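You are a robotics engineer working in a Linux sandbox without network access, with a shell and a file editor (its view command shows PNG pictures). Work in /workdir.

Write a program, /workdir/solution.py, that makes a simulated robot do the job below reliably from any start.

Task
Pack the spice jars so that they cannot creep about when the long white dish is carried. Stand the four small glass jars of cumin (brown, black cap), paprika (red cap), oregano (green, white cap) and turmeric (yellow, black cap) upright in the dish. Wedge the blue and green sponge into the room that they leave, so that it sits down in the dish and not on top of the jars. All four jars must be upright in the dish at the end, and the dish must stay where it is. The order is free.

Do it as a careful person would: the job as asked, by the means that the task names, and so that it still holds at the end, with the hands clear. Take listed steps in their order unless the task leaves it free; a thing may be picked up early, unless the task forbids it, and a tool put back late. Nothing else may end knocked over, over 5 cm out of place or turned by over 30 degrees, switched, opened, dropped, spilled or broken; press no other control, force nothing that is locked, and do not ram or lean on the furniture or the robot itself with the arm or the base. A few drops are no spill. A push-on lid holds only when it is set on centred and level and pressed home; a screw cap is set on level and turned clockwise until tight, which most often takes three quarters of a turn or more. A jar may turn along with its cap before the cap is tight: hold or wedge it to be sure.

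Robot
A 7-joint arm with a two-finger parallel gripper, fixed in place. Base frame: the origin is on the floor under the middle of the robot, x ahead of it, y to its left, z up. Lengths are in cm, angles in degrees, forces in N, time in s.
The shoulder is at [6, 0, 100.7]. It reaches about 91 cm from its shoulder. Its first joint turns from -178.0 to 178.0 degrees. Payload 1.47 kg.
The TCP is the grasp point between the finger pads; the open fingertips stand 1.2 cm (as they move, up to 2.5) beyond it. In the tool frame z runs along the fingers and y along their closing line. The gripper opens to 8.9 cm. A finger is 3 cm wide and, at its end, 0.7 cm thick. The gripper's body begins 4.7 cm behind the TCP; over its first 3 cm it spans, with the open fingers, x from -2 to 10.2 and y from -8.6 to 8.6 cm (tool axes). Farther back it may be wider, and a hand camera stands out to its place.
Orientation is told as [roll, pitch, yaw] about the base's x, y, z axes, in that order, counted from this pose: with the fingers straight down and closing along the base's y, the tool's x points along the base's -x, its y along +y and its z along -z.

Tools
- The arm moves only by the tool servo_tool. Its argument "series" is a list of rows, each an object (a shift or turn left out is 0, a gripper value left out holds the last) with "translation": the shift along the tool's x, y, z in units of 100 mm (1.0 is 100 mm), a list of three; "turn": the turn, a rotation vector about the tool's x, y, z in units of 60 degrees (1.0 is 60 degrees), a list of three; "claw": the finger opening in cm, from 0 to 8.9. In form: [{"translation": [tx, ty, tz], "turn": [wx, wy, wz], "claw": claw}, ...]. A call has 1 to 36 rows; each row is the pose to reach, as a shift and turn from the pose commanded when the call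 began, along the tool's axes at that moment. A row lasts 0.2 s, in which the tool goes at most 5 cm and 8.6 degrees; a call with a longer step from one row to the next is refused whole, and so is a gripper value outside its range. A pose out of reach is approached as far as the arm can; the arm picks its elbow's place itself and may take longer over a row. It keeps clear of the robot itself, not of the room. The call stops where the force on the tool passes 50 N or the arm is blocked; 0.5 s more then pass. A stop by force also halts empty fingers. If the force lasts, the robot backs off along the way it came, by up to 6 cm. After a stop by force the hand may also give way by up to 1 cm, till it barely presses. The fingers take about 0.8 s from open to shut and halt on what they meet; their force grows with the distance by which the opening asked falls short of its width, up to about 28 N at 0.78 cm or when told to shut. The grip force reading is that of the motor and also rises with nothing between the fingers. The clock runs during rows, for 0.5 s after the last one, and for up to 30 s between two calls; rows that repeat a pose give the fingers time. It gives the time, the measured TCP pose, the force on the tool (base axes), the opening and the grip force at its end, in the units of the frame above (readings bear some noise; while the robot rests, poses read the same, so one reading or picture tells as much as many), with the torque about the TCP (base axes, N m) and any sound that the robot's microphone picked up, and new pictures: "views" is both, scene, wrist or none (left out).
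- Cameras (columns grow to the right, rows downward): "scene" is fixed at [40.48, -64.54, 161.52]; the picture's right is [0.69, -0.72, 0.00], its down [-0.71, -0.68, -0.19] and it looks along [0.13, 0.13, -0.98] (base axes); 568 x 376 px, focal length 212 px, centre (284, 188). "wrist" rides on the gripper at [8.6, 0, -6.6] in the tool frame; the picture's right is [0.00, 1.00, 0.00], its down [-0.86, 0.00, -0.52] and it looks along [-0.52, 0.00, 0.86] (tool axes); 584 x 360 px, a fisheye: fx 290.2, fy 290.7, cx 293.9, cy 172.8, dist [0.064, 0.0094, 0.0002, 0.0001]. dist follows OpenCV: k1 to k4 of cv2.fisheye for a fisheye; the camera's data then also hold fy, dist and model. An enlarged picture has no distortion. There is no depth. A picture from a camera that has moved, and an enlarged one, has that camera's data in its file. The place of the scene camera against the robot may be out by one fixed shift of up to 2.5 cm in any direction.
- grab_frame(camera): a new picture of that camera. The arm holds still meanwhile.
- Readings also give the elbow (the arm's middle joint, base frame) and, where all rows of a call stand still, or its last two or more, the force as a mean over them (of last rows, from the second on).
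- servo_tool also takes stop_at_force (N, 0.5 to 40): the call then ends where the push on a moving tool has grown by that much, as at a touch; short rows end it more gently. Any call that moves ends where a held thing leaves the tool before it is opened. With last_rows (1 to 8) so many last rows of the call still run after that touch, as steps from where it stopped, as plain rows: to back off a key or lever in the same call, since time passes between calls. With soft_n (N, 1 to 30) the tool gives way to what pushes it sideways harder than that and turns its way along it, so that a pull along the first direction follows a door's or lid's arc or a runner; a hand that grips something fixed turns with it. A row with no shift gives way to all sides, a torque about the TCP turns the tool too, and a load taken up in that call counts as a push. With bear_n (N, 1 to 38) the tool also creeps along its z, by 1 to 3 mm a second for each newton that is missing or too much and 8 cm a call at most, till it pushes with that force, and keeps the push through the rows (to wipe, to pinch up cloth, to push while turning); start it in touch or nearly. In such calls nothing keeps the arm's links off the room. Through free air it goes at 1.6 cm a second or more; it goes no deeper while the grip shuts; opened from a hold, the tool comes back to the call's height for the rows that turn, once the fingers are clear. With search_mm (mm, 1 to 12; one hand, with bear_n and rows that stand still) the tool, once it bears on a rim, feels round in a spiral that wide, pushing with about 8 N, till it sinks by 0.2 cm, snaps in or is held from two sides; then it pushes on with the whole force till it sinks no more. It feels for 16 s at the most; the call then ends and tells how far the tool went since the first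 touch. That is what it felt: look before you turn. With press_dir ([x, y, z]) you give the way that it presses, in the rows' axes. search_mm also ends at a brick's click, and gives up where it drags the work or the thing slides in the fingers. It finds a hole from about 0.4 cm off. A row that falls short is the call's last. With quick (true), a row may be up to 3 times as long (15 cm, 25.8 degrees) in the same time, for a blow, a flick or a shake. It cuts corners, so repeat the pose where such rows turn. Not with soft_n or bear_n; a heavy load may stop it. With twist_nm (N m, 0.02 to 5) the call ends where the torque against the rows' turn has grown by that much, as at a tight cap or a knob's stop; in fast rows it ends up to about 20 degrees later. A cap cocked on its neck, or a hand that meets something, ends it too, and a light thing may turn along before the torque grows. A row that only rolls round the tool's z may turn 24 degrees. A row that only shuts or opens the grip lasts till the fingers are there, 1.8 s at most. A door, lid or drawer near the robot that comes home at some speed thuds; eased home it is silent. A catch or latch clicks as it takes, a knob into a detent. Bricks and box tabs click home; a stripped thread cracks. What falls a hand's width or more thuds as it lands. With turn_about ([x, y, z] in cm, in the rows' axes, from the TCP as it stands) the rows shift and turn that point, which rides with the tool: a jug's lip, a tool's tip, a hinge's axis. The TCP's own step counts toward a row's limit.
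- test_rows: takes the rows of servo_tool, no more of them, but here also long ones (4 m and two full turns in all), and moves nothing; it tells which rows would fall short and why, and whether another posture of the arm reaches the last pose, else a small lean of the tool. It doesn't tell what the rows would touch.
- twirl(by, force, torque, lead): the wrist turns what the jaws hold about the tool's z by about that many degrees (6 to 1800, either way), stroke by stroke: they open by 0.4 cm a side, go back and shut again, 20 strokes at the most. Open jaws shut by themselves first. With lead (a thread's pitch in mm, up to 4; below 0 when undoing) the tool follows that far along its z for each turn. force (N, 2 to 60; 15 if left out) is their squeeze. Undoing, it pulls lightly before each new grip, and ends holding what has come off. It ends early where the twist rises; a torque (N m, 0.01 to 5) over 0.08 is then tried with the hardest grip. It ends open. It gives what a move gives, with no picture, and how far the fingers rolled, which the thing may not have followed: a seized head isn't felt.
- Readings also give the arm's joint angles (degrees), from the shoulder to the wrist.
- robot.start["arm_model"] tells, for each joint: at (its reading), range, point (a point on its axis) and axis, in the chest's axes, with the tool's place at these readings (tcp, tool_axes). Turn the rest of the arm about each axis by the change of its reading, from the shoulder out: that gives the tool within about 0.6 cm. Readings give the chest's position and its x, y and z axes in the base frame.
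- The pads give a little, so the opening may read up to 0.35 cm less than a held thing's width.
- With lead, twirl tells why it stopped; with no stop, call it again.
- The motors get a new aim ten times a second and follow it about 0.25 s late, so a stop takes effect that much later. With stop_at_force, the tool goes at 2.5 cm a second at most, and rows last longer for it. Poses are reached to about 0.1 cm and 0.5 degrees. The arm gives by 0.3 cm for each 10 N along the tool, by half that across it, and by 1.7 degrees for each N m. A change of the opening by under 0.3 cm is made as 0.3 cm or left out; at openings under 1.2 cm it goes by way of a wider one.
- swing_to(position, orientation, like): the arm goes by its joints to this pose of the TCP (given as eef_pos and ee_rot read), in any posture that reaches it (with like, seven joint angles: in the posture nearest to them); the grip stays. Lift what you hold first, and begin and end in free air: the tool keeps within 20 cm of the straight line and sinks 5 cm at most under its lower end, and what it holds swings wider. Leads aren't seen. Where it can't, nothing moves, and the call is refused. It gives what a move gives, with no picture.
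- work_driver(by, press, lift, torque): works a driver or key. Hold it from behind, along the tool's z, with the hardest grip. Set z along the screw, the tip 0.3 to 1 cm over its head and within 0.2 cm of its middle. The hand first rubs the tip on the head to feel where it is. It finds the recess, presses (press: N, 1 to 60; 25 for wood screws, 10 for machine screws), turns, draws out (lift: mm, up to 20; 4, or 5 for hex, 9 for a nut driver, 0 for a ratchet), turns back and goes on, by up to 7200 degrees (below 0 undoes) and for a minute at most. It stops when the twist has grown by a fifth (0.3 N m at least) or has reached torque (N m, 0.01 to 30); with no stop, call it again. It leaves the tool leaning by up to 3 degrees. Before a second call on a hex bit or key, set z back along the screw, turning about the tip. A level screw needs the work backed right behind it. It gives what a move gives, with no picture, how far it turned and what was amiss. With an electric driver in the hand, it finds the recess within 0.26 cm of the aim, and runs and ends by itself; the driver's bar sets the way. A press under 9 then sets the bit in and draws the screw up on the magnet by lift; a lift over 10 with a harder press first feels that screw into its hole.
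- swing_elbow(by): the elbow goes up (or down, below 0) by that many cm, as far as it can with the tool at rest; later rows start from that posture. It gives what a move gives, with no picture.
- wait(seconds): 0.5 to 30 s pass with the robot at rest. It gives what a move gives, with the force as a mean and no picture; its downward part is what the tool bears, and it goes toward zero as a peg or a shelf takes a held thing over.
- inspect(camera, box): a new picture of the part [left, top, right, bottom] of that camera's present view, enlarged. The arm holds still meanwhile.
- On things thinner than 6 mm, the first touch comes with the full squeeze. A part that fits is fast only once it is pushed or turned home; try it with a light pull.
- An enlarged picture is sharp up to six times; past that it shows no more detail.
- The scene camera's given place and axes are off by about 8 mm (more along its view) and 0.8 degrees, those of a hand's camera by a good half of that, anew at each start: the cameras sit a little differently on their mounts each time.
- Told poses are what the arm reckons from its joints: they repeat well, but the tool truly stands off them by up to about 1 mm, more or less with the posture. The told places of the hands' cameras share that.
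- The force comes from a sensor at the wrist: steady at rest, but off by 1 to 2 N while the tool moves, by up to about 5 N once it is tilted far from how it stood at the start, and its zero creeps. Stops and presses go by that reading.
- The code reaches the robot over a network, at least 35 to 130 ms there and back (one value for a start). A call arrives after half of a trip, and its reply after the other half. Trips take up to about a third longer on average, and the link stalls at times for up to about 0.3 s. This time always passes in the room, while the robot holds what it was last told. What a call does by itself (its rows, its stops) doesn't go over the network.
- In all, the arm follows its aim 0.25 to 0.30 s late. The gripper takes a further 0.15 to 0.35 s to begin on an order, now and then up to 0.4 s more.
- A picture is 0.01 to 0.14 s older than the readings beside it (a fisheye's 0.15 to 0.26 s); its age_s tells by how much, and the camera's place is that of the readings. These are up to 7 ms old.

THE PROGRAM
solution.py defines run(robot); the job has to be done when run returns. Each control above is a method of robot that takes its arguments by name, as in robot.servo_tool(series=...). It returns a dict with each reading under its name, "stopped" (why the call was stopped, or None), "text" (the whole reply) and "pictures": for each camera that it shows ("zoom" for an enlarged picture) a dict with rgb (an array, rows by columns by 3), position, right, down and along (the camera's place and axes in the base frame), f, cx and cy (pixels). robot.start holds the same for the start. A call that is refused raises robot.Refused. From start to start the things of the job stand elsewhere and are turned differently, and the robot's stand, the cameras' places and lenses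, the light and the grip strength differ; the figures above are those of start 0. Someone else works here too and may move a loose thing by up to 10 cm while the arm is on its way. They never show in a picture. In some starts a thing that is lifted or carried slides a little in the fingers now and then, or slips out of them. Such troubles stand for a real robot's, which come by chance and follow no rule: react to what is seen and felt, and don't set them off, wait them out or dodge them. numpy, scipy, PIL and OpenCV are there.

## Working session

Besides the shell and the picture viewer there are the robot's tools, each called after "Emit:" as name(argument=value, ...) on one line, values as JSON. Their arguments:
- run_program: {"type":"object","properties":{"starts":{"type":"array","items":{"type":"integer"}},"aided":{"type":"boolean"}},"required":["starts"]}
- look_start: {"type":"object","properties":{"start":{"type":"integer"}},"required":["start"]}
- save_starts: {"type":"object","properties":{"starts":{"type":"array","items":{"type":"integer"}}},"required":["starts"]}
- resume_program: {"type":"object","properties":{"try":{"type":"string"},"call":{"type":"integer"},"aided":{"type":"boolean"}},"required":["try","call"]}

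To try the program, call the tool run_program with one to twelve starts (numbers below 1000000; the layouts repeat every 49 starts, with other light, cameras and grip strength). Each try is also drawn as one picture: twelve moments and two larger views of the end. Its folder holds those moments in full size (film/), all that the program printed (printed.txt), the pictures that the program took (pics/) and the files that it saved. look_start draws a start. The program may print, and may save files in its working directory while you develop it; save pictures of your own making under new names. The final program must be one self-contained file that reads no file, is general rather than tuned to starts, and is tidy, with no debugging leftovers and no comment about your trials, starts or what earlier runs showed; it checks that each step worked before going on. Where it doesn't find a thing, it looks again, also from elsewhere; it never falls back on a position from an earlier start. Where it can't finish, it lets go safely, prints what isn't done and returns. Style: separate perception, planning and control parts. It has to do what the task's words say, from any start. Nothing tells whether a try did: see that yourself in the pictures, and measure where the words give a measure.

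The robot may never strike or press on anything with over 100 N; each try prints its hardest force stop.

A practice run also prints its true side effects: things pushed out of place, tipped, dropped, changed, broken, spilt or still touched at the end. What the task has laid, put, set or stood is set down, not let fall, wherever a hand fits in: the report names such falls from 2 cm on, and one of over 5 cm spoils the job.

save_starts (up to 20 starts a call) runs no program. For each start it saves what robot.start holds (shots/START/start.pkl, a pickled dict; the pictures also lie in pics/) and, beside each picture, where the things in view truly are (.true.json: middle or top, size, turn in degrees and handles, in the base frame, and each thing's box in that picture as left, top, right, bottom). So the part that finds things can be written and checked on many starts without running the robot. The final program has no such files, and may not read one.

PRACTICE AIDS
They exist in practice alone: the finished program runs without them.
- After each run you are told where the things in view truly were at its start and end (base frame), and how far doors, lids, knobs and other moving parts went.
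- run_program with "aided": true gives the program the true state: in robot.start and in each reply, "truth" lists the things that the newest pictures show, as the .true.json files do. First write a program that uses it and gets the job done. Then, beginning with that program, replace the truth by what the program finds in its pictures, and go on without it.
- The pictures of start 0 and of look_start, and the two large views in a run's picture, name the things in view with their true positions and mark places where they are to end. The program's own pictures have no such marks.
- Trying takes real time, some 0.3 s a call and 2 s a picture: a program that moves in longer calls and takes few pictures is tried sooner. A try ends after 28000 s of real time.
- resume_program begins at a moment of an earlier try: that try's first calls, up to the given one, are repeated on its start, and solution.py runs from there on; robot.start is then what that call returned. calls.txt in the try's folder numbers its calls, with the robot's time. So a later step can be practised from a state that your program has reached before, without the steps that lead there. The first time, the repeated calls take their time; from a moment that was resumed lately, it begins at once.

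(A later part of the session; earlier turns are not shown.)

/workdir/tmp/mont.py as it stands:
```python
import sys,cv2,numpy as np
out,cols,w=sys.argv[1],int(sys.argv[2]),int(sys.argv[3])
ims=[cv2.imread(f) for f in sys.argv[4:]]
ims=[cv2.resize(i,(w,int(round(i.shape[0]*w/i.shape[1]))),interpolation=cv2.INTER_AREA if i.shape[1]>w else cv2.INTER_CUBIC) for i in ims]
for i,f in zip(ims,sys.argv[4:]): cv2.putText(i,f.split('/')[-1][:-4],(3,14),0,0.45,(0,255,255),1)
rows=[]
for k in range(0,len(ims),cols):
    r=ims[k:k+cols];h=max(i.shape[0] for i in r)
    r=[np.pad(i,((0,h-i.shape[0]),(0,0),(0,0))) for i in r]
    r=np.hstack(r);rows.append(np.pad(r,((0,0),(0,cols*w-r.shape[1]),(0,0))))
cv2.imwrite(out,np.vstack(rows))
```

Emit:
run_program(starts=[0,1,4,5,6,7,8,10,11,12,15,16], aided=true)

```text
start 0: the program ran to its end; ended at 211 s after 80 calls; force stops 0; side effects: none; picture: runs/010_start0/film.png
truly, at the start (base frame, cm): spice jar middle [61.4, -43.1, 96.2], turned -127.0 degrees; slice dish top [38.6, -52.3, 91.4], turned 68.0 degrees; spice jar middle [13.7, -68.2, 96.2], turned -44.0 degrees; spice jar middle [44.7, -29.2, 96.2], turned -135.0 degrees; spice jar middle [7.4, -56.3, 96.2], turned 51.0 degrees; sponge middle [16.8, -45.6, 92.6]; dish of apple slices middle [38.6, -52.3, 91.8], turned 68.0 degrees; lid middle [44.7, -29.2, 100.8], turned -135.0 degrees; lid middle [61.4, -43.1, 100.8], turned -127.0 degrees
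truly, at the end (base frame, cm): spice jar middle [40.2, -41.6, 96.6], turned -139.0 degrees; slice dish top [38.6, -52.3, 91.4], turned 68.0 degrees; spice jar middle [44.7, -43.4, 96.6], turned 31.0 degrees; spice jar middle [43.2, -47.9, 96.6], turned -169.0 degrees; spice jar middle [38.5, -45.9, 96.6], turned 29.0 degrees; sponge middle [38.3, -53.0, 93.0]; dish of apple slices middle [38.6, -52.3, 91.8], turned 68.0 degrees; lid middle [38.5, -45.9, 101.2], turned 29.0 degrees; lid middle [43.2, -47.9, 101.2], turned -169.0 degrees; lid middle [40.2, -41.6, 101.2], turned -139.0 degrees; lid middle [44.7, -43.4, 101.2], turned 31.0 degrees
5] None
   in hand [-0.03 -0.02  2.47] tilt 0 z 98.7
carried 4.52 [0.1, 0.0, -1.4] None
lowered 0.01 stopped in row 13: the force on the tool changed by as much as was asked; the commanded pose now lies on the row's line, as far along as the tool got [0.0, -0.3, 0.4]
slid [-0.1, -0.5, -1.6] [0.08, 0.0, 0.0] None
   in hand [-0.   -0.04  2.45] tilt 0 z 96.7
lowered -0.01 stopped in row 3: the force on the tool changed by as much as was asked; the commanded pose now lies on the row's line, as far along as the tool got [0.3, -0.3, 0.2]
   dish moved [0. 0.] 0.0 jars [(-10.5, 2.5), (-10.5, -2.3), (-5.9, 2.5)]
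== pack Jar [ 44.7 -29.2  98.6 -37.    0. ] [ 42.7 -48.9  99.  -68.2   0. ]
gripped 4.52 27.7
   in hand [ 0.05 -0.01  2.49] tilt 0 z 100.4
lifted 4.52 [0.1, 0.0, -1.4] None
   in hand [-0.04 -0.02  2.48] tilt 0 z 100.4
carried 4.52 [0.1, -0.1, -1.2] None
lowered 0.06 stopped in row 13: the force on the tool changed by as much as was asked; the commanded pose now lies on the row's line, as far along as the tool got [0.1, -0.5, 0.2]
slid [-0.1, -0.3, -1.4] [0.05, -0.02, 0.01] None
   in hand [ 0.01 -0.04  2.53] tilt 1 z 96.7
lowered 0.0 stopped in row 4: the force on the tool changed by as much as was asked; the commanded pose now lies on the row's line, as far along as the tool got [0.1, -0.4, 0.3]
   dish moved [0. 0.] 0.0 jars [(-10.5, 2.5), (-10.5, -2.3), (-4.7, -2.5), (-5.9, 2.5)]
== wedge Slab [  14.9  -46.3   94.2 -160.5    0. ] [ 36.7 -54.   94.6 214.5   0. ]
gripped 5.2 5.5
   sponge in hand [-2.05 -0.02  2.06] yaw 0.5 top 96.3 z 94.6
lifted 5.17 [0.1, -0.2, -0.3] None
   sponge in hand [-2.06  0.    2.05] yaw 0.3 top 96.4 z 94.6
carried 5.17 [0.3, 0.2, -0.1] None
lowered 0.22 stopped in row 13: the force on the tool changed by as much as was asked; the commanded pose now lies on the row's line, as far along as the tool got [0.3, -0.1, 1.9]
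slid [-0.6, -1.2, 1.4] [-0.01, 0.03, 0.01] None
MOVED spice jar [ 42.7 -48.9] -> [ 43.2 -47.9] 1.1 tcp [36.65, -53.95, 94.85] t 201.7
   sponge in hand [-1.87 -0.02  1.85] yaw 1.4 top 94.6 z 93.0
lowered 0.11 stopped in row 4: the force on the tool changed by as much as was asked; the commanded pose now lies on the row's line, as far along as the tool got [-0.6, -0.6, 3.1]
   dish moved [0. 0.] 0.0 jars [(-10.5, 2.5), (-10.5, -2.3), (-5.8, -2.6), (-5.9, 2.5)]
   sponge [0.76 0.02] -29.3 94.6
   dish moved [0. 0.] 0.0 jars [(-10.5, 2.5), (-10.5, -2.3), (-5.8, -2.6), (-5.9, 2.5)]
   sponge [0.76 0.02] -29.3 94.6

start 1: the program ran to its end; ended at 199 s after 78 calls; force stops 0; side effects: none; picture: runs/010_start1/film.png
truly, at the start (base frame, cm): spice jar middle [42.3, 56.0, 96.2], turned -135.0 degrees; slice dish top [59.9, 30.8, 91.4], turned 80.0 degrees; spice jar middle [66.3, 7.7, 96.2], turned 138.0 degrees; spice jar middle [34.2, 35.5, 96.2], turned -45.0 degrees; spice jar middle [53.5, 10.6, 96.2], turned -132.0 degrees; sponge middle [37.0, 21.9, 92.6]; dish of apple slices middle [59.9, 30.8, 91.8], turned 80.0 degrees; lid middle [34.2, 35.5, 100.8], turned -45.0 degrees; lid middle [53.5, 10.6, 100.8], turned -132.0 degrees; lid middle [42.3, 56.0, 100.8], turned -135.0 degrees; lid middle [66.3, 7.7, 100.8], turned 138.0 degrees
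truly, at the end (base frame, cm): spice jar middle [55.6, 20.9, 96.6], turned -169.0 degrees; slice dish top [59.9, 30.8, 91.4], turned 80.0 degrees; spice jar middle [60.5, 20.0, 96.6], turned 137.0 degrees; spice jar middle [61.4, 24.6, 96.6], turned -60.0 degrees; spice jar middle [56.5, 25.5, 96.6], turned -68.0 degrees; sponge middle [60.0, 31.6, 93.0]; dish of apple slices middle [59.9, 30.8, 91.8], turned 80.0 degrees; lid middle [56.5, 25.5, 101.2], turned -68.0 degrees; lid middle [61.4, 24.6, 101.2], turned -60.0 degrees; lid middle [55.6, 20.9, 101.2], turned -169.0 degrees; lid middle [60.5, 20.0, 101.2], turned 137.0 degrees; tea box middle [79.7, -4.8, 94.8], turned -45.0 degrees
z 98.6
lifted 4.56 [0.5, 0.2, -1.3] None
   in hand [-0.05 -0.02  2.45] tilt 0 z 98.6
carried 4.56 [-0.1, 0.2, -1.2] None
lowered 0.03 stopped in row 13: the force on the tool changed by as much as was asked; the commanded pose now lies on the row's line, as far along as the tool got [0.0, 0.3, 0.7]
slid [0.5, -0.1, -1.2] [0.0, 0.05, 0.0] None
   in hand [-0.04  0.    2.49] tilt 0 z 96.7
lowered -0.01 stopped in row 4: the force on the tool changed by as much as was asked; the commanded pose now lies on the row's line, as far along as the tool got [0.1, 0.3, 0.4]
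   dish moved [0. 0.] 0.0 jars [(-10.5, 2.5), (-10.5, -2.5), (-5.8, 2.4)]
== pack Jar [34.2 35.5 98.6 51.5  0. ] [61.6 25.8 99.  34.9  0. ]
gripped 4.56 20.9
   in hand [-0.09 -0.01  2.37] tilt 0 z 98.7
lifted 4.56 [-0.2, 0.1, -1.3] None
   in hand [-0.04  0.01  2.4 ] tilt 0 z 98.7
carried 4.56 [-0.3, 0.0, -1.0] None
lowered -0.02 stopped in row 13: the force on the tool changed by as much as was asked; the commanded pose now lies on the row's line, as far along as the tool got [-0.2, -0.7, 0.1]
slid [0.2, 0.5, -1.8] [-0.08, 0.02, 0.0] None
   in hand [-0.03 -0.01  2.45] tilt 0 z 96.7
lowered -0.01 stopped in row 4: the force on the tool changed by as much as was asked; the commanded pose now lies on the row's line, as far along as the tool got [0.4, 0.2, 0.1]
   dish moved [0. 0.] 0.0 jars [(-10.5, 2.5), (-10.5, -2.5), (-4.6, -2.4), (-5.8, 2.4)]
== wedge Slab [37.2 23.9 94.2 85.5  0. ] [ 59.2  33.3  94.6 113.5   0. ]
gripped 5.24 5.6
   sponge in hand [-1.99  0.03  2.11] yaw 0.4 top 96.3 z 94.6
lifted 5.2 [0.0, 0.3, 0.0] None
   sponge in hand [-1.98  0.01  2.  ] yaw 0.1 top 96.4 z 94.7
carried 5.2 [-0.1, 0.0, -0.6] None
lowered 0.26 stopped in row 12: the force on the tool changed by as much as was asked; the commanded pose now lies on the row's line, as far along as the tool got [-0.2, -0.1, 1.5]
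slid [0.4, 1.7, 1.9] [-0.07, 0.08, -0.01] None
MOVED spice jar [61.5 25.8] -> [61.4 24.6] 1.2 tcp [59.17, 33.27, 94.85] t 189.6
   sponge in hand [-1.91 -0.03  1.85] yaw -0.6 top 94.6 z 93.0
lowered 0.11 stopped in row 5: the force on the tool changed by as much as was asked; the commanded pose now lies on the row's line, as far along as the tool got [0.2, 0.8, 3.6]
   dish moved [0. 0.] 0.0 jars [(-10.5, 2.5), (-10.5, -2.5), (-5.8, -2.6), (-5.8, 2.4)]
   sponge [0.81 0.04] 30.9 94.6
   dish moved [0. 0.] 0.0 jars [(-10.5, 2.5), (-10.5, -2.5), (-5.8, -2.6), (-5.8, 2.4)]
   sponge [0.81 0.04] 30.9 94.6

start 4: the program ran to its end; ended at 99 s after 37 calls; force stops 0; side effects: none; picture: runs/010_start4/film.png
truly, at the start (base frame, cm): spice jar middle [53.0, 46.0, 96.2], turned -37.0 degrees; slice dish top [53.2, 26.1, 91.4], turned -39.0 degrees; spice jar middle [80.9, 3.4, 96.2], turned 136.0 degrees; spice jar middle [33.5, 34.9, 96.2], turned -45.0 degrees; spice jar middle [54.3, 1.6, 96.2], turned -48.0 degrees; sponge middle [49.0, 10.6, 92.6]; dish of apple slices middle [53.2, 26.1, 91.8], turned -39.0 degrees; lid middle [54.3, 1.6, 100.8], turned -48.0 degrees; lid middle [33.5, 34.9, 100.8], turned -45.0 degrees; lid middle [53.0, 46.0, 100.8], turned -37.0 degrees
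truly, at the end (base frame, cm): spice jar middle [49.4, 31.6, 96.2], turned -41.0 degrees; slice dish top [51.6, 21.8, 91.4], turned -29.0 degrees; spice jar middle [41.2, 24.9, 96.6], turned 152.0 degrees; spice jar middle [33.5, 34.9, 96.2], turned -45.0 degrees; spice jar middle [54.3, 1.6, 96.2], turned -48.0 degrees; sponge middle [49.0, 10.6, 92.6]; dish of apple slices middle [51.6, 21.8, 91.8], turned -29.0 degrees; lid middle [41.2, 24.9, 101.2], turned 152.0 degrees; lid middle [33.5, 34.9, 100.8], turned -45.0 degrees; lid middle [49.4, 31.6, 100.8], turned -41.0 degrees; lid middle [54.3, 1.6, 100.8], turned -48.0 degrees
swung [18.6, -19.9, -0.9, 96.3, -0.5, 83.7, 0.2]
layout Layout(end=1, side=-1, limits=(np.float64(-10.4), np.float64(-10.4), np.float64(-5.1000000000000005), np.float64(-3.900000000000002)))
== pack Jar [80.9  3.4 98.6 32.6 24. ] [43.5 30.8 99.  39.4 24. ]
gripped 4.45 27.0
   in hand [-0.95 -0.08  2.2 ] tilt 0 z 98.7
lifted 4.45 [-1.4, 0.8, -1.1] None
   in hand [-0.94 -0.03  2.15] tilt 0 z 98.8
carried 4.45 [-1.0, 0.4, -1.0] None
lowered -0.15 stopped in row 13: the force on the tool changed by as much as was asked; the commanded pose now lies on the row's line, as far along as the tool got [-1.0, 0.5, 0.5]
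slid [-0.7, 0.6, -1.2] [-0.04, -0.07, -0.05] None
   in hand [-0.96 -0.    2.08] tilt 1 z 96.7
lowered -0.01 stopped in row 4: the force on the tool changed by as much as was asked; the commanded pose now lies on the row's line, as far along as the tool got [-1.0, 0.6, 1.0]
   dish moved [0. 0.] 0.0 jars [(-10.4, 2.5)]
== pack Jar [53.  46.  98.6 44.4  6. ] [46.6 34.7 99.  35.5  6. ]
gripped 4.51 26.6
lifted 3.81 [-0.3, -0.1, 0.7] None
MOVED spice jar [43.5 30.7] -> [49.3 31.5] 5.9 tcp [49.33, 31.42, 101.19] t 90.3
MOVED dish of apple slices [53.2 26.1] -> [51.6 21.8] 4.6 tcp [49.33, 31.42, 101.19] t 90.3
carried 3.81 [0.7, 3.0, 2.7] None
Not done: lost it

start 5: the program ran to its end; ended at 196 s after 79 calls; force stops 0; side effects: none; picture: runs/010_start5/film.png
truly, at the start (base frame, cm): spice jar middle [52.3, 49.4, 96.2], turned -131.0 degrees; slice dish top [61.2, 29.9, 91.4], turned 129.0 degrees; spice jar middle [85.8, 12.6, 96.2], turned 134.0 degrees; spice jar middle [37.6, 43.7, 96.2], turned 137.0 degrees; spice jar middle [66.9, 10.6, 96.2], turned 129.0 degrees; sponge middle [50.3, 19.8, 92.6]; dish of apple slices middle [61.2, 29.9, 91.8], turned 129.0 degrees; lid middle [37.6, 43.7, 100.8], turned 137.0 degrees; lid middle [52.3, 49.4, 100.8], turned -131.0 degrees
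truly, at the end (base frame, cm): spice jar middle [56.5, 39.7, 96.6], turned -155.0 degrees; slice dish top [61.2, 29.9, 91.4], turned 129.0 degrees; spice jar middle [52.6, 36.5, 96.6], turned 164.0 degrees; spice jar middle [59.6, 35.9, 96.6], turned 75.0 degrees; spice jar middle [55.6, 32.9, 96.6], turned 68.0 degrees; sponge middle [68.6, 26.2, 94.0]; dish of apple slices middle [61.2, 29.9, 91.8], turned 129.0 degrees; lid middle [55.6, 32.9, 101.2], turned 68.0 degrees; lid middle [59.6, 35.9, 101.2], turned 75.0 degrees; lid middle [52.6, 36.5, 101.2], turned 164.0 degrees; lid middle [56.5, 39.7, 101.2], turned -155.0 degrees
.6
lifted 4.6 [0.1, -0.1, -1.4] None
   in hand [ 0.09 -0.01  2.49] tilt 0 z 98.6
carried 4.6 [0.2, -0.2, -1.2] None
lowered 0.02 stopped in row 12: the force on the tool changed by as much as was asked; the commanded pose now lies on the row's line, as far along as the tool got [0.0, 0.1, 0.4]
slid [0.0, 0.0, -1.2] [0.02, -0.01, 0.01] None
   in hand [0.01 0.01 2.44] tilt 1 z 96.7
lowered -0.02 stopped in row 4: the force on the tool changed by as much as was asked; the commanded pose now lies on the row's line, as far along as the tool got [-0.5, -0.2, 0.2]
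   dish moved [0. 0.] 0.0 jars [(-10.6, -2.5), (-10.5, 2.5), (-5.9, 2.5)]
== pack Jar [37.6 43.7 98.6 54.1  6. ] [60.2 35.1 99.  -7.1  6. ]
gripped 4.56 25.0
   in hand [-0.25 -0.04  2.44] tilt 0 z 100.5
lifted 4.56 [-0.1, 0.2, -1.0] None
   in hand [-0.26 -0.04  2.47] tilt 0 z 100.4
carried 4.56 [-0.1, 0.1, -0.9] None
lowered -0.01 stopped in row 13: the force on the tool changed by as much as was asked; the commanded pose now lies on the row's line, as far along as the tool got [-0.2, 0.0, 1.1]
slid [0.1, 0.0, -1.0] [0.0, 0.03, 0.0] None
   in hand [-0.22 -0.01  2.42] tilt 1 z 96.7
lowered 0.01 stopped in row 4: the force on the tool changed by as much as was asked; the commanded pose now lies on the row's line, as far along as the tool got [0.2, 0.1, 0.7]
   dish moved [0. 0.] 0.0 jars [(-10.6, -2.5), (-10.5, 2.5), (-4.7, -2.5), (-5.9, 2.5)]
== wedge Slab [ 52.3  19.5  94.2 350.    0. ] [ 61.8  27.4  94.6 275.5   0. ]
gripped 5.2 6.1
   sponge in hand [-1.99 -0.04  2.06] yaw 0.2 top 96.3 z 94.6
lifted 5.16 [0.2, 0.1, 0.2] None
   sponge in hand [-1.94 -0.    2.03] yaw -0.2 top 96.3 z 94.6
carried 5.16 [0.2, -0.2, 0.4] None
lowered 0.24 stopped in row 12: the force on the tool changed by as much as was asked; the commanded pose now lies on the row's line, as far along as the tool got [0.3, 0.2, 2.2]
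slid [0.8, -1.4, 2.4] [0.02, 0.02, 0.03] None
   sponge in hand [-1.86 -0.01  1.84] yaw 1.4 top 94.6 z 93.0
lowered 0.08 stopped in row 4: the force on the tool changed by as much as was asked; the commanded pose now lies on the row's line, as far along as the tool got [0.3, -1.3, 3.6]
   dish moved [0. 0.] 0.0 jars [(-10.6, -2.5), (-10.5, 2.5), (-5.7, -2.5), (-5.9, 2.5)]
   sponge [ 1.08 -0.54] -35.0 106.4
MOVED sponge [62.3 29.4] -> [68.6 26.2] 7.1 tcp [56.79, 27.5, 112.43] t 195.7
   dish moved [0. 0.] 0.0 jars [(-10.6, -2.5), (-10.5, 2.5), (-5.7, -2.5), (-5.9, 2.5)]
   sponge [ 7.53 -3.42] 57.4 96.4

start 6: the program ran to its end; ended at 69 s after 24 calls; force stops 0; side effects: none; picture: runs/010_start6/film.png
truly, at the start (base frame, cm): spice jar middle [43.5, 44.8, 96.2], turned -48.0 degrees; slice dish top [48.4, 21.7, 91.4], turned -129.0 degrees; spice jar middle [76.3, 4.9, 96.2], turned -143.0 degrees; spice jar middle [41.8, 30.3, 96.2], turned 133.0 degrees; spice jar middle [67.7, 0.0, 96.2], turned -45.0 degrees; sponge middle [54.7, 7.1, 92.6]; dish of apple slices middle [48.4, 21.7, 91.8], turned -129.0 degrees; lid middle [41.8, 30.3, 100.8], turned 133.0 degrees; lid middle [43.5, 44.8, 100.8], turned -48.0 degrees
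truly, at the end (base frame, cm): spice jar middle [43.5, 44.8, 96.2], turned -48.0 degrees; slice dish top [48.4, 21.7, 91.4], turned -129.0 degrees; spice jar middle [76.3, 4.8, 96.2], turned -140.0 degrees; spice jar middle [41.8, 30.3, 96.2], turned 133.0 degrees; spice jar middle [67.7, 0.0, 96.2], turned -45.0 degrees; sponge middle [54.7, 7.1, 92.6]; dish of apple slices middle [48.4, 21.7, 91.8], turned -129.0 degrees; lid middle [67.7, 0.0, 100.8], turned -45.0 degrees; lid middle [76.3, 4.8, 100.8], turned -140.0 degrees
swung [50.8, -20.1, 1.9, 96.6, 0.8, 83.4, -0.6]
layout Layout(end=-1, side=1, limits=(np.float64(-10.400000000000004), np.float64(-10.4), np.float64(-5.100000000000004), np.float64(-3.3)))
== pack Jar [76.3  4.9 98.6  4.  12. ] [39.8 15.1 99.  24.1 12. ]
gripped 4.54 26.8
lifted 3.84 [0.1, 0.2, 0.2] None
carried 3.84 [0.1, 0.2, 0.2] None
Not done: lost it

start 7: the program ran to its end; ended at 193 s after 78 calls; force stops 0; side effects: none; picture: runs/010_start7/film.png
truly, at the start (base frame, cm): spice jar middle [27.8, 40.6, 96.2], turned -127.0 degrees; slice dish top [50.6, 19.7, 91.4], turned 158.0 degrees; spice jar middle [61.5, -1.3, 96.2], turned -45.0 degrees; spice jar middle [22.1, 23.5, 96.2], turned -45.0 degrees; spice jar middle [53.9, -11.4, 96.2], turned 49.0 degrees; sponge middle [32.8, 12.4, 92.6]; dish of apple slices middle [50.6, 19.7, 91.8], turned 158.0 degrees; lid middle [27.8, 40.6, 100.8], turned -127.0 degrees; lid middle [22.1, 23.5, 100.8], turned -45.0 degrees
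truly, at the end (base frame, cm): spice jar middle [56.9, 19.7, 96.6], turned 153.0 degrees; slice dish top [50.6, 19.6, 91.4], turned 158.0 degrees; spice jar middle [61.2, 18.0, 96.6], turned -26.0 degrees; spice jar middle [54.9, 15.1, 96.6], turned -74.0 degrees; spice jar middle [59.4, 13.4, 96.6], turned 117.0 degrees; sponge middle [49.8, 20.0, 93.0]; dish of apple slices middle [50.6, 19.6, 91.8], turned 158.0 degrees; lid middle [54.9, 15.1, 101.2], turned -74.0 degrees; lid middle [56.9, 19.7, 101.2], turned 153.0 degrees; lid middle [59.4, 13.4, 101.2], turned 117.0 degrees; lid middle [61.2, 18.0, 101.2], turned -26.0 degrees; tea box middle [67.7, -16.9, 94.8], turned -45.0 degrees
ifted 4.53 [0.0, 0.3, -1.5] None
   in hand [0.04 0.02 2.51] tilt 0 z 98.5
carried 4.53 [0.1, 0.3, -1.5] None
lowered 0.01 stopped in row 12: the force on the tool changed by as much as was asked; the commanded pose now lies on the row's line, as far along as the tool got [-0.2, 0.3, 0.1]
slid [-0.1, 0.3, -1.6] [-0.03, -0.02, 0.0] None
   in hand [0.07 0.05 2.49] tilt 1 z 96.7
lowered 0.02 stopped in row 3: the force on the tool changed by as much as was asked; the commanded pose now lies on the row's line, as far along as the tool got [-0.1, 0.2, 0.3]
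   dish moved [ 0.  -0.1] 0.0 jars [(-5.8, 2.5), (-10.4, 2.5), (-10.5, -2.5)]
== pack Jar [22.1 23.5 98.6 55.6  0. ] [53.4 15.8 99.  23.4  0. ]
gripped 4.53 27.9
   in hand [0.01 0.   2.54] tilt 0 z 98.6
lifted 4.53 [-0.2, 0.4, -1.7] None
   in hand [-0.08  0.    2.53] tilt 0 z 98.6
carried 4.53 [-0.1, 0.1, -1.6] None
lowered 0.09 stopped in row 12: the force on the tool changed by as much as was asked; the commanded pose now lies on the row's line, as far along as the tool got [0.0, 0.3, -0.1]
slid [0.1, 1.5, -1.6] [0.07, -0.03, 0.0] None
   in hand [-0.09 -0.02  2.55] tilt 0 z 96.7
lowered 0.01 stopped in row 4: the force on the tool changed by as much as was asked; the commanded pose now lies on the row's line, as far along as the tool got [0.2, 0.4, 0.2]
   dish moved [ 0.  -0.1] 0.0 jars [(-5.8, 2.5), (-10.4, 2.5), (-4.0, -2.6), (-10.5, -2.5)]
== wedge Slab [33.9 14.1 94.2 57.1  0. ] [ 48.9  21.5  94.6 124.5   0. ]
gripped 5.16 6.4
   sponge in hand [-2.05 -0.02  2.05] yaw -0.3 top 96.3 z 94.6
lifted 5.13 [0.0, 0.2, -0.1] None
   sponge in hand [-1.97 -0.03  2.03] yaw 0.2 top 96.3 z 94.6
carried 5.13 [0.0, 0.3, -0.1] None
lowered 0.26 stopped in row 11: the force on the tool changed by as much as was asked; the commanded pose now lies on the row's line, as far along as the tool got [0.1, 0.2, 2.0]
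slid [-1.1, 1.3, 1.7] [0.0, 0.03, 0.02] None
MOVED spice jar [53.3 15.7] -> [54.9 15.1] 1.7 tcp [48.84, 21.45, 94.89] t 183.0
   sponge in hand [-1.88 -0.    1.89] yaw 2.4 top 94.6 z 93.0
lowered 0.08 stopped in row 4: the force on the tool changed by as much as was asked; the commanded pose now lies on the row's line, as far along as the tool got [-1.1, 0.9, 3.4]
   dish moved [ 0.  -0.1] 0.0 jars [(-5.8, 2.5), (-10.4, 2.5), (-5.7, -2.6), (-10.5, -2.5)]
   sponge [0.89 0.07] -28.4 94.6
   dish moved [ 0.  -0.1] 0.0 jars [(-5.8, 2.5), (-10.4, 2.5), (-5.7, -2.6), (-10.5, -2.5)]
   sponge [0.89 0.07] -28.4 94.6

start 8: the program ran to its end; ended at 202 s after 78 calls; force stops 0; side effects: none; picture: runs/010_start8/film.png
truly, at the start (base frame, cm): spice jar middle [32.5, 54.8, 96.2], turned -137.0 degrees; slice dish top [48.0, 32.0, 91.4], turned 41.0 degrees; spice jar middle [63.3, 12.8, 96.2], turned 43.0 degrees; spice jar middle [22.8, 36.8, 96.2], turned -139.0 degrees; spice jar middle [44.2, 1.2, 96.2], turned -42.0 degrees; sponge middle [22.8, 24.4, 92.6]; dish of apple slices middle [48.0, 32.0, 91.8], turned 41.0 degrees; lid middle [22.8, 36.8, 100.8], turned -139.0 degrees; lid middle [32.5, 54.8, 100.8], turned -137.0 degrees
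truly, at the end (base frame, cm): spice jar middle [41.7, 23.2, 96.6], turned -168.0 degrees; slice dish top [48.0, 32.0, 91.4], turned 41.0 degrees; spice jar middle [38.4, 26.9, 96.6], turned 125.0 degrees; spice jar middle [45.1, 26.3, 96.6], turned -170.0 degrees; spice jar middle [41.8, 30.0, 96.6], turned 43.0 degrees; sponge middle [48.5, 32.5, 93.0]; dish of apple slices middle [48.0, 32.0, 91.8], turned 41.0 degrees; lid middle [41.8, 30.0, 101.2], turned 43.0 degrees; lid middle [45.1, 26.3, 101.2], turned -170.0 degrees; lid middle [38.4, 26.9, 101.2], turned 125.0 degrees; lid middle [41.7, 23.2, 101.2], turned -168.0 degrees; tea box middle [66.8, -0.3, 94.8], turned -45.0 degrees
5 [-0.2, -0.1, -1.4] None
   in hand [ 0.03 -0.05  2.48] tilt 1 z 98.6
carried 4.55 [0.0, -0.2, -1.4] None
lowered 0.08 stopped in row 12: the force on the tool changed by as much as was asked; the commanded pose now lies on the row's line, as far along as the tool got [-0.2, -0.8, 0.3]
slid [0.2, -0.1, -1.3] [0.03, 0.03, -0.01] None
   in hand [ 0.12 -0.07  2.55] tilt 1 z 96.7
lowered 0.01 stopped in row 3: the force on the tool changed by as much as was asked; the commanded pose now lies on the row's line, as far along as the tool got [0.2, 0.3, 0.1]
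   dish moved [0. 0.] 0.0 jars [(-10.5, 2.5), (-10.6, -2.4), (-5.7, 2.5)]
== pack Jar [44.2  1.2 98.6  1.8  0. ] [42.8 30.8 99.  84.9  0. ]
gripped 4.44 27.8
   in hand [-0.11  0.02  2.46] tilt 0 z 98.7
lifted 4.44 [0.0, -0.2, -1.6] None
   in hand [-0.   -0.05  2.49] tilt 0 z 98.6
carried 4.44 [-0.3, -0.1, -1.3] None
lowered 0.06 stopped in row 13: the force on the tool changed by as much as was asked; the commanded pose now lies on the row's line, as far along as the tool got [-0.2, -0.1, 0.2]
slid [0.1, -0.7, -1.5] [-0.04, -0.05, -0.01] None
   in hand [-0.02 -0.12  2.46] tilt 0 z 96.7
lowered 0.01 stopped in row 4: the force on the tool changed by as much as was asked; the commanded pose now lies on the row's line, as far along as the tool got [0.0, -0.5, 0.4]
   dish moved [0. 0.] 0.0 jars [(-10.5, 2.5), (-10.6, -2.4), (-5.7, 2.5), (-4.8, -2.6)]
== wedge Slab [ 21.2  25.6  94.2 144.4   0. ] [50.5 32.7 94.6  7.5  0. ]
gripped 5.29 5.7
   sponge in hand [-2.1  -0.03  2.06] yaw 0.2 top 96.3 z 94.6
lifted 5.11 [-0.1, 0.0, 0.1] None
   sponge in hand [-2.17 -0.11  2.03] yaw -0.2 top 96.2 z 94.6
carried 5.11 [0.0, -0.3, 0.2] None
lowered 0.24 stopped in row 12: the force on the tool changed by as much as was asked; the commanded pose now lies on the row's line, as far along as the tool got [-0.2, -0.6, 2.5]
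slid [1.7, 0.6, 2.3] [0.03, -0.03, 0.03] None
MOVED spice jar [42.7 30.8] -> [41.8 30. ] 1.2 tcp [50.45, 32.73, 94.85] t 193.8
   sponge in hand [-2.09  0.06  1.84] yaw 2.2 top 94.6 z 93.0
lowered 0.11 stopped in row 5: the force on the tool changed by as much as was asked; the commanded pose now lies on the row's line, as far along as the tool got [1.1, 0.2, 3.4]
   dish moved [0. 0.] 0.0 jars [(-10.5, 2.5), (-10.6, -2.4), (-5.9, 2.4), (-6.0, -2.6)]
   sponge [ 0.71 -0.05] -29.4 94.6
   dish moved [0. 0.] 0.0 jars [(-10.5, 2.5), (-10.6, -2.4), (-5.9, 2.4), (-6.0, -2.6)]
   sponge [ 0.71 -0.05] -29.4 94.6

start 10: the program ran to its end; ended at 199 s after 79 calls; force stops 0; side effects: none; picture: runs/010_start10/film.png
truly, at the start (base frame, cm): spice jar middle [43.7, 51.4, 96.2], turned -137.0 degrees; slice dish top [48.7, 38.3, 91.4], turned -144.0 degrees; spice jar middle [65.5, 9.9, 96.2], turned 136.0 degrees; spice jar middle [29.4, 30.8, 96.2], turned -45.0 degrees; spice jar middle [53.2, 4.4, 96.2], turned 129.0 degrees; sponge middle [36.6, 13.0, 92.6]; dish of apple slices middle [48.7, 38.3, 91.8], turned -144.0 degrees; lid middle [29.4, 30.8, 100.8], turned -45.0 degrees; lid middle [43.7, 51.4, 100.8], turned -137.0 degrees; lid middle [53.2, 4.4, 100.8], turned 129.0 degrees; lid middle [65.5, 9.9, 100.8], turned 136.0 degrees
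truly, at the end (base frame, cm): spice jar middle [41.7, 30.2, 96.6], turned -151.0 degrees; slice dish top [48.7, 38.3, 91.4], turned -145.0 degrees; spice jar middle [38.7, 34.3, 96.6], turned -122.0 degrees; spice jar middle [42.4, 37.0, 96.6], turned -19.0 degrees; spice jar middle [45.4, 32.9, 96.6], turned 158.0 degrees; sponge middle [49.3, 38.8, 93.0]; dish of apple slices middle [48.7, 38.3, 91.8], turned -145.0 degrees; lid middle [45.4, 32.9, 101.2], turned 158.0 degrees; lid middle [42.4, 37.0, 101.2], turned -19.0 degrees; lid middle [41.7, 30.2, 101.2], turned -151.0 degrees; lid middle [38.7, 34.3, 101.2], turned -122.0 degrees
 98.6
lifted 4.57 [-0.1, 0.0, -1.7] None
   in hand [ 0.08 -0.02  2.47] tilt 0 z 98.6
carried 4.57 [0.0, -0.1, -1.5] None
lowered -0.01 stopped in row 13: the force on the tool changed by as much as was asked; the commanded pose now lies on the row's line, as far along as the tool got [0.0, 0.1, 0.1]
slid [0.1, 0.0, -1.5] [0.01, 0.02, 0.01] None
   in hand [ 0.04 -0.    2.5 ] tilt 0 z 96.7
lowered 0.0 stopped in row 3: the force on the tool changed by as much as was asked; the commanded pose now lies on the row's line, as far along as the tool got [-0.2, -0.1, 0.1]
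   dish moved [0. 0.] -1.0 jars [(-10.4, 2.6), (-10.5, -2.5), (-5.7, 2.5)]
== pack Jar [29.4 30.8 98.6 52.8  0. ] [44.  38.1 99.  80.   0. ]
gripped 4.57 25.5
   in hand [ 0.02 -0.04  2.47] tilt 1 z 98.6
lifted 4.57 [0.1, 0.1, -1.6] None
   in hand [0.02 0.01 2.43] tilt 1 z 98.6
carried 4.57 [0.2, 0.0, -1.6] None
lowered 0.01 stopped in row 13: the force on the tool changed by as much as was asked; the commanded pose now lies on the row's line, as far along as the tool got [-0.3, 0.0, 0.3]
slid [0.0, 0.1, -1.7] [-0.01, -0.01, 0.0] None
   in hand [0.06 0.04 2.44] tilt 0 z 96.7
lowered 0.0 stopped in row 3: the force on the tool changed by as much as was asked; the commanded pose now lies on the row's line, as far along as the tool got [-0.1, 0.0, 0.2]
   dish moved [0. 0.] -1.0 jars [(-10.4, 2.6), (-10.5, -2.5), (-4.0, -2.5), (-5.7, 2.5)]
== wedge Slab [36.3 15.  94.2 99.   0. ] [51.2 38.7 94.6  1.5  0. ]
gripped 5.18 5.8
   sponge in hand [-2.    0.01  2.05] yaw -0.9 top 96.3 z 94.6
lifted 5.15 [0.0, 0.0, -0.3] None
   sponge in hand [-2.07 -0.07  2.  ] yaw -0.8 top 96.3 z 94.6
carried 5.15 [0.5, 0.1, -0.2] None
lowered 0.22 stopped in row 12: the force on the tool changed by as much as was asked; the commanded pose now lies on the row's line, as far along as the tool got [-0.3, -0.1, 2.0]
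slid [1.3, 0.4, 1.2] [-0.03, -0.04, 0.02] None
MOVED spice jar [44.  38.1] -> [42.4 37. ] 1.9 tcp [51.17, 38.65, 94.91] t 190.5
   sponge in hand [-1.87  0.01  1.91] yaw 1.3 top 94.6 z 93.0
lowered 0.09 stopped in row 4: the force on the tool changed by as much as was asked; the commanded pose now lies on the row's line, as far along as the tool got [1.0, 0.0, 2.8]
   dish moved [0. 0.] -1.0 jars [(-10.4, 2.6), (-10.5, -2.5), (-5.9, -2.5), (-5.8, 2.5)]
   sponge [ 0.78 -0.07] -29.9 94.6
   dish moved [0. 0.] -1.0 jars [(-10.4, 2.6), (-10.5, -2.5), (-5.9, -2.5), (-5.8, 2.5)]
   sponge [ 0.78 -0.07] -29.9 94.6

start 11: the program ran to its end; ended at 198 s after 79 calls; force stops 0; side effects: none; picture: runs/010_start11/film.png
truly, at the start (base frame, cm): spice jar middle [74.0, 7.8, 96.2], turned 92.0 degrees; slice dish top [52.6, 5.8, 91.4], turned -173.0 degrees; spice jar middle [65.9, -29.4, 96.2], turned -90.0 degrees; spice jar middle [53.3, 21.6, 96.2], turned -93.0 degrees; spice jar middle [51.2, -23.2, 96.2], turned -91.0 degrees; sponge middle [46.9, -12.5, 92.6]; dish of apple slices middle [52.6, 5.8, 91.8], turned -173.0 degrees; lid middle [53.3, 21.6, 100.8], turned -93.0 degrees
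truly, at the end (base frame, cm): spice jar middle [42.4, 2.0, 96.6], turned 88.0 degrees; slice dish top [52.6, 5.8, 91.4], turned -173.0 degrees; spice jar middle [41.8, 6.9, 96.6], turned 17.0 degrees; spice jar middle [47.0, 2.5, 96.6], turned -113.0 degrees; spice jar middle [46.5, 7.6, 96.6], turned -16.0 degrees; sponge middle [53.4, 5.9, 93.0]; dish of apple slices middle [52.6, 5.8, 91.8], turned -173.0 degrees; lid middle [47.0, 2.5, 101.2], turned -113.0 degrees; lid middle [46.5, 7.6, 101.2], turned -16.0 degrees; lid middle [42.4, 2.0, 101.2], turned 88.0 degrees; lid middle [41.8, 6.9, 101.2], turned 17.0 degrees
ted 4.56 [0.0, 0.1, -1.3] None
   in hand [0.05 0.07 2.43] tilt 0 z 98.7
carried 4.56 [0.0, 0.1, -1.4] None
lowered 0.03 stopped in row 12: the force on the tool changed by as much as was asked; the commanded pose now lies on the row's line, as far along as the tool got [0.2, -0.3, 0.4]
slid [-0.5, -0.3, -0.9] [0.03, -0.07, 0.0] None
   in hand [0.   0.01 2.49] tilt 1 z 96.7
lowered -0.01 stopped in row 4: the force on the tool changed by as much as was asked; the commanded pose now lies on the row's line, as far along as the tool got [-0.3, -0.1, 0.3]
   dish moved [0. 0.] 0.0 jars [(-10.6, 2.5), (-10.6, -2.4), (-6.0, 2.6)]
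== pack Jar [ 51.2 -23.2  98.6 -27.2   0. ] [48.2  7.8 99.  50.4  0. ]
gripped 4.56 21.0
   in hand [0.09 0.04 2.44] tilt 0 z 98.6
lifted 4.56 [-0.2, 0.1, -1.7] None
   in hand [0.06 0.01 2.47] tilt 0 z 98.7
carried 4.56 [-0.1, -0.3, -1.8] None
lowered 0.01 stopped in row 13: the force on the tool changed by as much as was asked; the commanded pose now lies on the row's line, as far along as the tool got [-0.1, -0.1, 0.1]
slid [0.1, -0.4, -1.4] [0.05, 0.01, 0.0] None
   in hand [ 0.02 -0.01  2.43] tilt 1 z 96.7
lowered 0.01 stopped in row 4: the force on the tool changed by as much as was asked; the commanded pose now lies on the row's line, as far along as the tool got [0.1, 0.0, 0.1]
   dish moved [0. 0.] 0.0 jars [(-10.6, 2.5), (-10.6, -2.4), (-6.0, 2.6), (-4.1, -2.4)]
== wedge Slab [ 48.1 -14.1  94.2 307.8   0. ] [ 55.    5.   94.6 -26.5   0. ]
gripped 5.24 5.2
   sponge in hand [-2.07  0.07  1.98] yaw -0.5 top 96.3 z 94.7
lifted 5.21 [-0.1, -0.2, 0.1] None
   sponge in hand [-2.03  0.02  2.  ] yaw 0.3 top 96.3 z 94.6
carried 5.21 [0.0, -0.4, -0.3] None
lowered 0.23 stopped in row 12: the force on the tool changed by as much as was asked; the commanded pose now lies on the row's line, as far along as the tool got [-0.4, -0.6, 2.2]
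slid [1.5, -1.1, 2.4] [0.08, 0.0, 0.03] None
MOVED spice jar [48.2  7.7] -> [46.5  7.6] 1.7 tcp [55.01, 5.06, 94.83] t 189.3
   sponge in hand [-1.94  0.14  1.84] yaw 1.6 top 94.6 z 93.0
lowered 0.08 stopped in row 5: the force on the tool changed by as much as was asked; the commanded pose now lies on the row's line, as far along as the tool got [0.4, -0.9, 3.3]
   dish moved [0. 0.] 0.0 jars [(-10.6, 2.5), (-10.6, -2.4), (-6.0, 2.6), (-5.8, -2.5)]
   sponge [ 0.81 -0.  ] -29.6 94.6
   dish moved [0. 0.] 0.0 jars [(-10.6, 2.5), (-10.6, -2.4), (-6.0, 2.6), (-5.8, -2.5)]
   sponge [ 0.81 -0.  ] -29.6 94.6

start 12: the program ran to its end; ended at 98 s after 37 calls; force stops 0; side effects: none; picture: runs/010_start12/film.png
truly, at the start (base frame, cm): spice jar middle [47.3, 36.0, 96.2], turned 128.0 degrees; slice dish top [59.0, 17.3, 91.4], turned 160.0 degrees; spice jar middle [81.9, -3.6, 96.2], turned 132.0 degrees; spice jar middle [34.6, 27.6, 96.2], turned 135.0 degrees; spice jar middle [65.3, -10.5, 96.2], turned -45.0 degrees; sponge middle [56.6, -4.7, 92.6]; dish of apple slices middle [59.0, 17.3, 91.8], turned 160.0 degrees; lid middle [65.3, -10.5, 100.8], turned -45.0 degrees; lid middle [34.6, 27.6, 100.8], turned 135.0 degrees; lid middle [47.3, 36.0, 100.8], turned 128.0 degrees
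truly, at the end (base frame, cm): spice jar middle [47.3, 36.0, 96.2], turned 128.0 degrees; slice dish top [59.0, 17.3, 91.4], turned 160.0 degrees; spice jar middle [48.3, 18.6, 96.6], turned 138.0 degrees; spice jar middle [34.6, 27.6, 96.2], turned 135.0 degrees; spice jar middle [65.2, -10.7, 96.2], turned -49.0 degrees; sponge middle [56.6, -4.7, 92.6]; dish of apple slices middle [59.0, 17.3, 91.8], turned 160.0 degrees; lid middle [65.2, -10.7, 100.8], turned -49.0 degrees
swung [-5.7, -19.8, 0.5, 96.3, 0.0, 83.8, 0.2]
layout Layout(end=-1, side=-1, limits=(np.float64(-10.399999999999999), np.float64(-10.400000000000002), np.float64(-5.099999999999996), np.float64(-3.900000000000004)))
== pack Jar [81.9 -3.6 98.6 17.3 24. ] [48.3 18.5 99.  23.7 24. ]
gripped 4.56 28.1
   in hand [-1.07  0.09  2.25] tilt 0 z 98.6
lifted 4.56 [-0.1, 0.4, -1.4] None
   in hand [-1.    0.01  2.38] tilt 0 z 98.5
carried 4.56 [-0.2, 0.3, -1.4] None
lowered 0.14 stopped in row 12: the force on the tool changed by as much as was asked; the commanded pose now lies on the row's line, as far along as the tool got [0.0, 0.5, 0.5]
slid [0.1, 0.5, -1.2] [-0.06, 0.03, -0.04] None
   in hand [-1.04  0.05  2.37] tilt 0 z 96.7
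lowered 0.01 stopped in row 3: the force on the tool changed by as much as was asked; the commanded pose now lies on the row's line, as far along as the tool got [0.0, 0.4, 0.1]
   dish moved [0. 0.] 0.0 jars [(-10.5, 2.4)]
== pack Jar [ 65.3 -10.5  98.6 -10.    0. ] [50.  23.2 99.  57.8  0. ]
gripped 4.56 27.4
lifted 3.82 [-0.2, 0.0, 0.0] None
carried 3.82 [-0.2, 0.0, 0.0] None
Not done: lost it

start 15: the program ran to its end; ended at 6 s after 3 calls; force stops 0; side effects: none; picture: runs/010_start15/film.png
truly, at the start (base frame, cm): spice jar middle [5.6, 62.2, 96.2], turned 0.0 degrees; slice dish top [24.7, 65.4, 91.4], turned -29.0 degrees; spice jar middle [53.9, 55.7, 96.2], turned -97.0 degrees; spice jar middle [6.9, 47.6, 96.2], turned -85.0 degrees; spice jar middle [52.0, 40.5, 96.2], turned 179.0 degrees; sponge middle [37.6, 39.4, 92.6]; dish of apple slices middle [24.7, 65.4, 91.8], turned -29.0 degrees; lid middle [6.9, 47.6, 100.8], turned -85.0 degrees; lid middle [5.6, 62.2, 100.8], turned 0.0 degrees
truly, at the end (base frame, cm): spice jar middle [5.6, 62.2, 96.2], turned 0.0 degrees; slice dish top [24.7, 65.4, 91.4], turned -29.0 degrees; spice jar middle [53.9, 55.7, 96.2], turned -97.0 degrees; spice jar middle [6.9, 47.6, 96.2], turned -85.0 degrees; spice jar middle [52.0, 40.5, 96.2], turned 179.0 degrees; sponge middle [37.6, 39.4, 92.6]; dish of apple slices middle [24.7, 65.4, 91.8], turned -29.0 degrees; lid middle [6.9, 47.6, 100.8], turned -85.0 degrees; lid middle [5.6, 62.2, 100.8], turned 0.0 degrees
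swung [106.4, -19.9, 2.3, 96.3, 1.0, 83.7, -0.7]
Not done: the arm was stopped on its way

start 16: the program ran to its end; ended at 214 s after 80 calls; force stops 0; side effects: none; picture: runs/010_start16/film.png
truly, at the start (base frame, cm): spice jar middle [45.1, 44.4, 96.2], turned -45.0 degrees; slice dish top [60.2, 33.0, 91.4], turned -49.0 degrees; spice jar middle [66.1, 11.0, 96.2], turned -133.0 degrees; spice jar middle [28.6, 29.4, 96.2], turned -38.0 degrees; spice jar middle [62.2, -7.1, 96.2], turned -43.0 degrees; sponge middle [35.3, 22.4, 92.6]; dish of apple slices middle [60.2, 33.0, 91.8], turned -49.0 degrees; lid middle [28.6, 29.4, 100.8], turned -38.0 degrees; lid middle [45.1, 44.4, 100.8], turned -45.0 degrees
truly, at the end (base frame, cm): spice jar middle [55.2, 42.5, 96.6], turned -32.0 degrees; slice dish top [60.2, 33.1, 91.4], turned -49.0 degrees; spice jar middle [51.5, 39.3, 96.6], turned -112.0 degrees; spice jar middle [58.3, 39.0, 96.6], turned -98.0 degrees; spice jar middle [54.5, 35.8, 96.6], turned -84.0 degrees; sponge middle [60.8, 32.4, 93.0]; dish of apple slices middle [60.2, 33.1, 91.8], turned -49.0 degrees; lid middle [54.5, 35.8, 101.2], turned -84.0 degrees; lid middle [58.3, 39.0, 101.2], turned -98.0 degrees; lid middle [51.5, 39.3, 101.2], turned -112.0 degrees; lid middle [55.2, 42.5, 101.2], turned -32.0 degrees
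 98.6
lifted 4.56 [0.0, -0.2, -1.4] None
   in hand [ 0.05 -0.01  2.39] tilt 0 z 98.7
carried 4.56 [0.2, -0.1, -1.6] None
lowered -0.03 stopped in row 13: the force on the tool changed by as much as was asked; the commanded pose now lies on the row's line, as far along as the tool got [0.2, -0.3, 0.1]
slid [0.1, 0.1, -1.3] [-0.01, 0.0, 0.0] None
   in hand [0.06 0.   2.43] tilt 0 z 96.7
lowered -0.03 stopped in row 4: the force on the tool changed by as much as was asked; the commanded pose now lies on the row's line, as far along as the tool got [0.5, 0.5, 0.2]
   dish moved [0. 0.] 0.0 jars [(-10.5, -2.5), (-10.5, 2.4), (-5.7, 2.5)]
== pack Jar [28.6 29.4 98.6 52.5  6. ] [59.1 38.1 99.  -4.4  6. ]
gripped 4.6 27.7
   in hand [-0.25  0.05  2.54] tilt 0 z 100.4
lifted 4.6 [0.1, 0.3, -1.7] None
   in hand [-0.3   0.04  2.58] tilt 0 z 100.3
carried 4.6 [0.2, 0.1, -1.7] None
lowered 0.12 stopped in row 13: the force on the tool changed by as much as was asked; the commanded pose now lies on the row's line, as far along as the tool got [0.6, 0.2, 0.6]
slid [0.6, -0.1, -1.3] [0.02, 0.07, 0.01] None
   in hand [-0.26  0.04  2.55] tilt 0 z 96.7
lowered -0.01 stopped in row 4: the force on the tool changed by as much as was asked; the commanded pose now lies on the row's line, as far along as the tool got [0.4, 0.3, 0.7]
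   dish moved [0. 0.] 0.0 jars [(-10.5, -2.5), (-10.5, 2.4), (-4.6, -2.5), (-5.7, 2.5)]
== wedge Slab [35.5 24.4 94.2 83.3  0. ] [ 60.9  30.5  94.6 -82.5   0. ]
gripped 5.2 5.4
   sponge in hand [-2.03  0.01  1.96] yaw -0.0 top 96.4 z 94.7
lifted 5.16 [0.1, 0.3, -0.2] None
   sponge in hand [-2.02 -0.03  2.03] yaw -1.2 top 96.3 z 94.6
carried 5.16 [0.2, 0.2, -0.3] None
lowered 0.21 stopped in row 12: the force on the tool changed by as much as was asked; the commanded pose now lies on the row's line, as far along as the tool got [0.0, 0.2, 2.5]
slid [0.8, -1.2, 1.5] [-0.02, 0.0, 0.01] None
MOVED spice jar [59.1 38.1] -> [58.3 39. ] 1.2 tcp [60.82, 30.56, 94.89] t 203.2
   sponge in hand [-1.86 -0.03  1.88] yaw 0.8 top 94.6 z 93.0
lowered 0.11 stopped in row 4: the force on the tool changed by as much as was asked; the commanded pose now lies on the row's line, as far along as the tool got [0.3, -0.8, 2.7]
   dish moved [0.  0.1] 0.0 jars [(-10.4, -2.4), (-10.4, 2.5), (-5.7, -2.4), (-5.8, 2.5)]
   sponge [0.92 0.01] -30.7 94.6
   dish moved [0.  0.1] 0.0 jars [(-10.4, -2.4), (-10.4, 2.5), (-5.7, -2.4), (-5.8, 2.5)]
   sponge [0.92 0.01] -30.7 94.6
```

```bash
cd /workdir && cat runs/010_start15/calls.txt; python3 - <<'E'
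import pickle
r=pickle.load(open('runs/010_start5/record.pkl','rb'))
for x in r[-4:]: print(x['clock'],x['eef_pos'],x['finger_gap'],x['ft_force'],x['joint angles'],[ (t['centre'],t['top_z']) for t in x['truth'] if t['name']=='sponge'])
for s in (0,1,7,8,10,11,16):
    r=pickle.load(open(f'runs/010_start{s}/record.pkl','rb'));print(s,r[-2]['finger_gap'],end='; ')
s=pickle.load(open('shots/15/start.pkl','rb'));print(s['eef_pos'],s['joint angles'])
E
tail -8 runs/010_start5/calls.txt; python3 tmp/mont.py tmp/m.png 3 584 $(ls runs/010_start5/pics/*_wrist.png | tail -4) $(ls runs/010_start6/pics/*_wrist.png | tail -5|head -2)
```

```text
1 1.9 s servo_tool
2 3.9 s swing_to
3 6.2 s servo_tool
176.5 [64.43, 25.89, 96.63] 5.16 [0.2, -0.2, 0.4] [51.5, 43.6, -47.2, 66.3, 30.8, 82.3, 59.7] [([63.2, 27.4, 94.6], 96.3)]
185.6 [61.76, 27.35, 94.84] 5.2 [0.8, -1.4, 2.4] [60.8, 41.5, -52.6, 76.5, 32.4, 77.2, 92.9] [([61.6, 29.2, 93.0], 94.6)]
191.5 [61.76, 27.38, 107.45] 7.32 [0.1, 0.0, 0.2] [49.0, 42.1, -49.4, 49.0, 31.0, 99.4, 97.9] [([62.3, 29.4, 103.8], 106.4)]
195.7 [56.79, 27.5, 112.43] 7.32 [-0.5, 0.7, 1.2] [79.2, -5.4, -48.8, 107.1, -6.1, 45.7, 4.3] [([68.6, 26.2, 94.0], 96.4)]
0 7.28; 1 7.24; 7 7.32; 8 7.29; 10 7.31; 11 7.28; 16 7.28; [-6.75, 36.03, 118.01] [108.3, -14.5, 1.0, 96.7, 0.2, 97.8, -70.8]
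72 179.5 s servo_tool
73 180.3 s servo_tool
74 185.6 s servo_tool
75 187.1 s servo_tool
76 188.2 s servo_tool
77 189.8 s servo_tool
78 191.5 s servo_tool
79 195.7 s servo_tool
```

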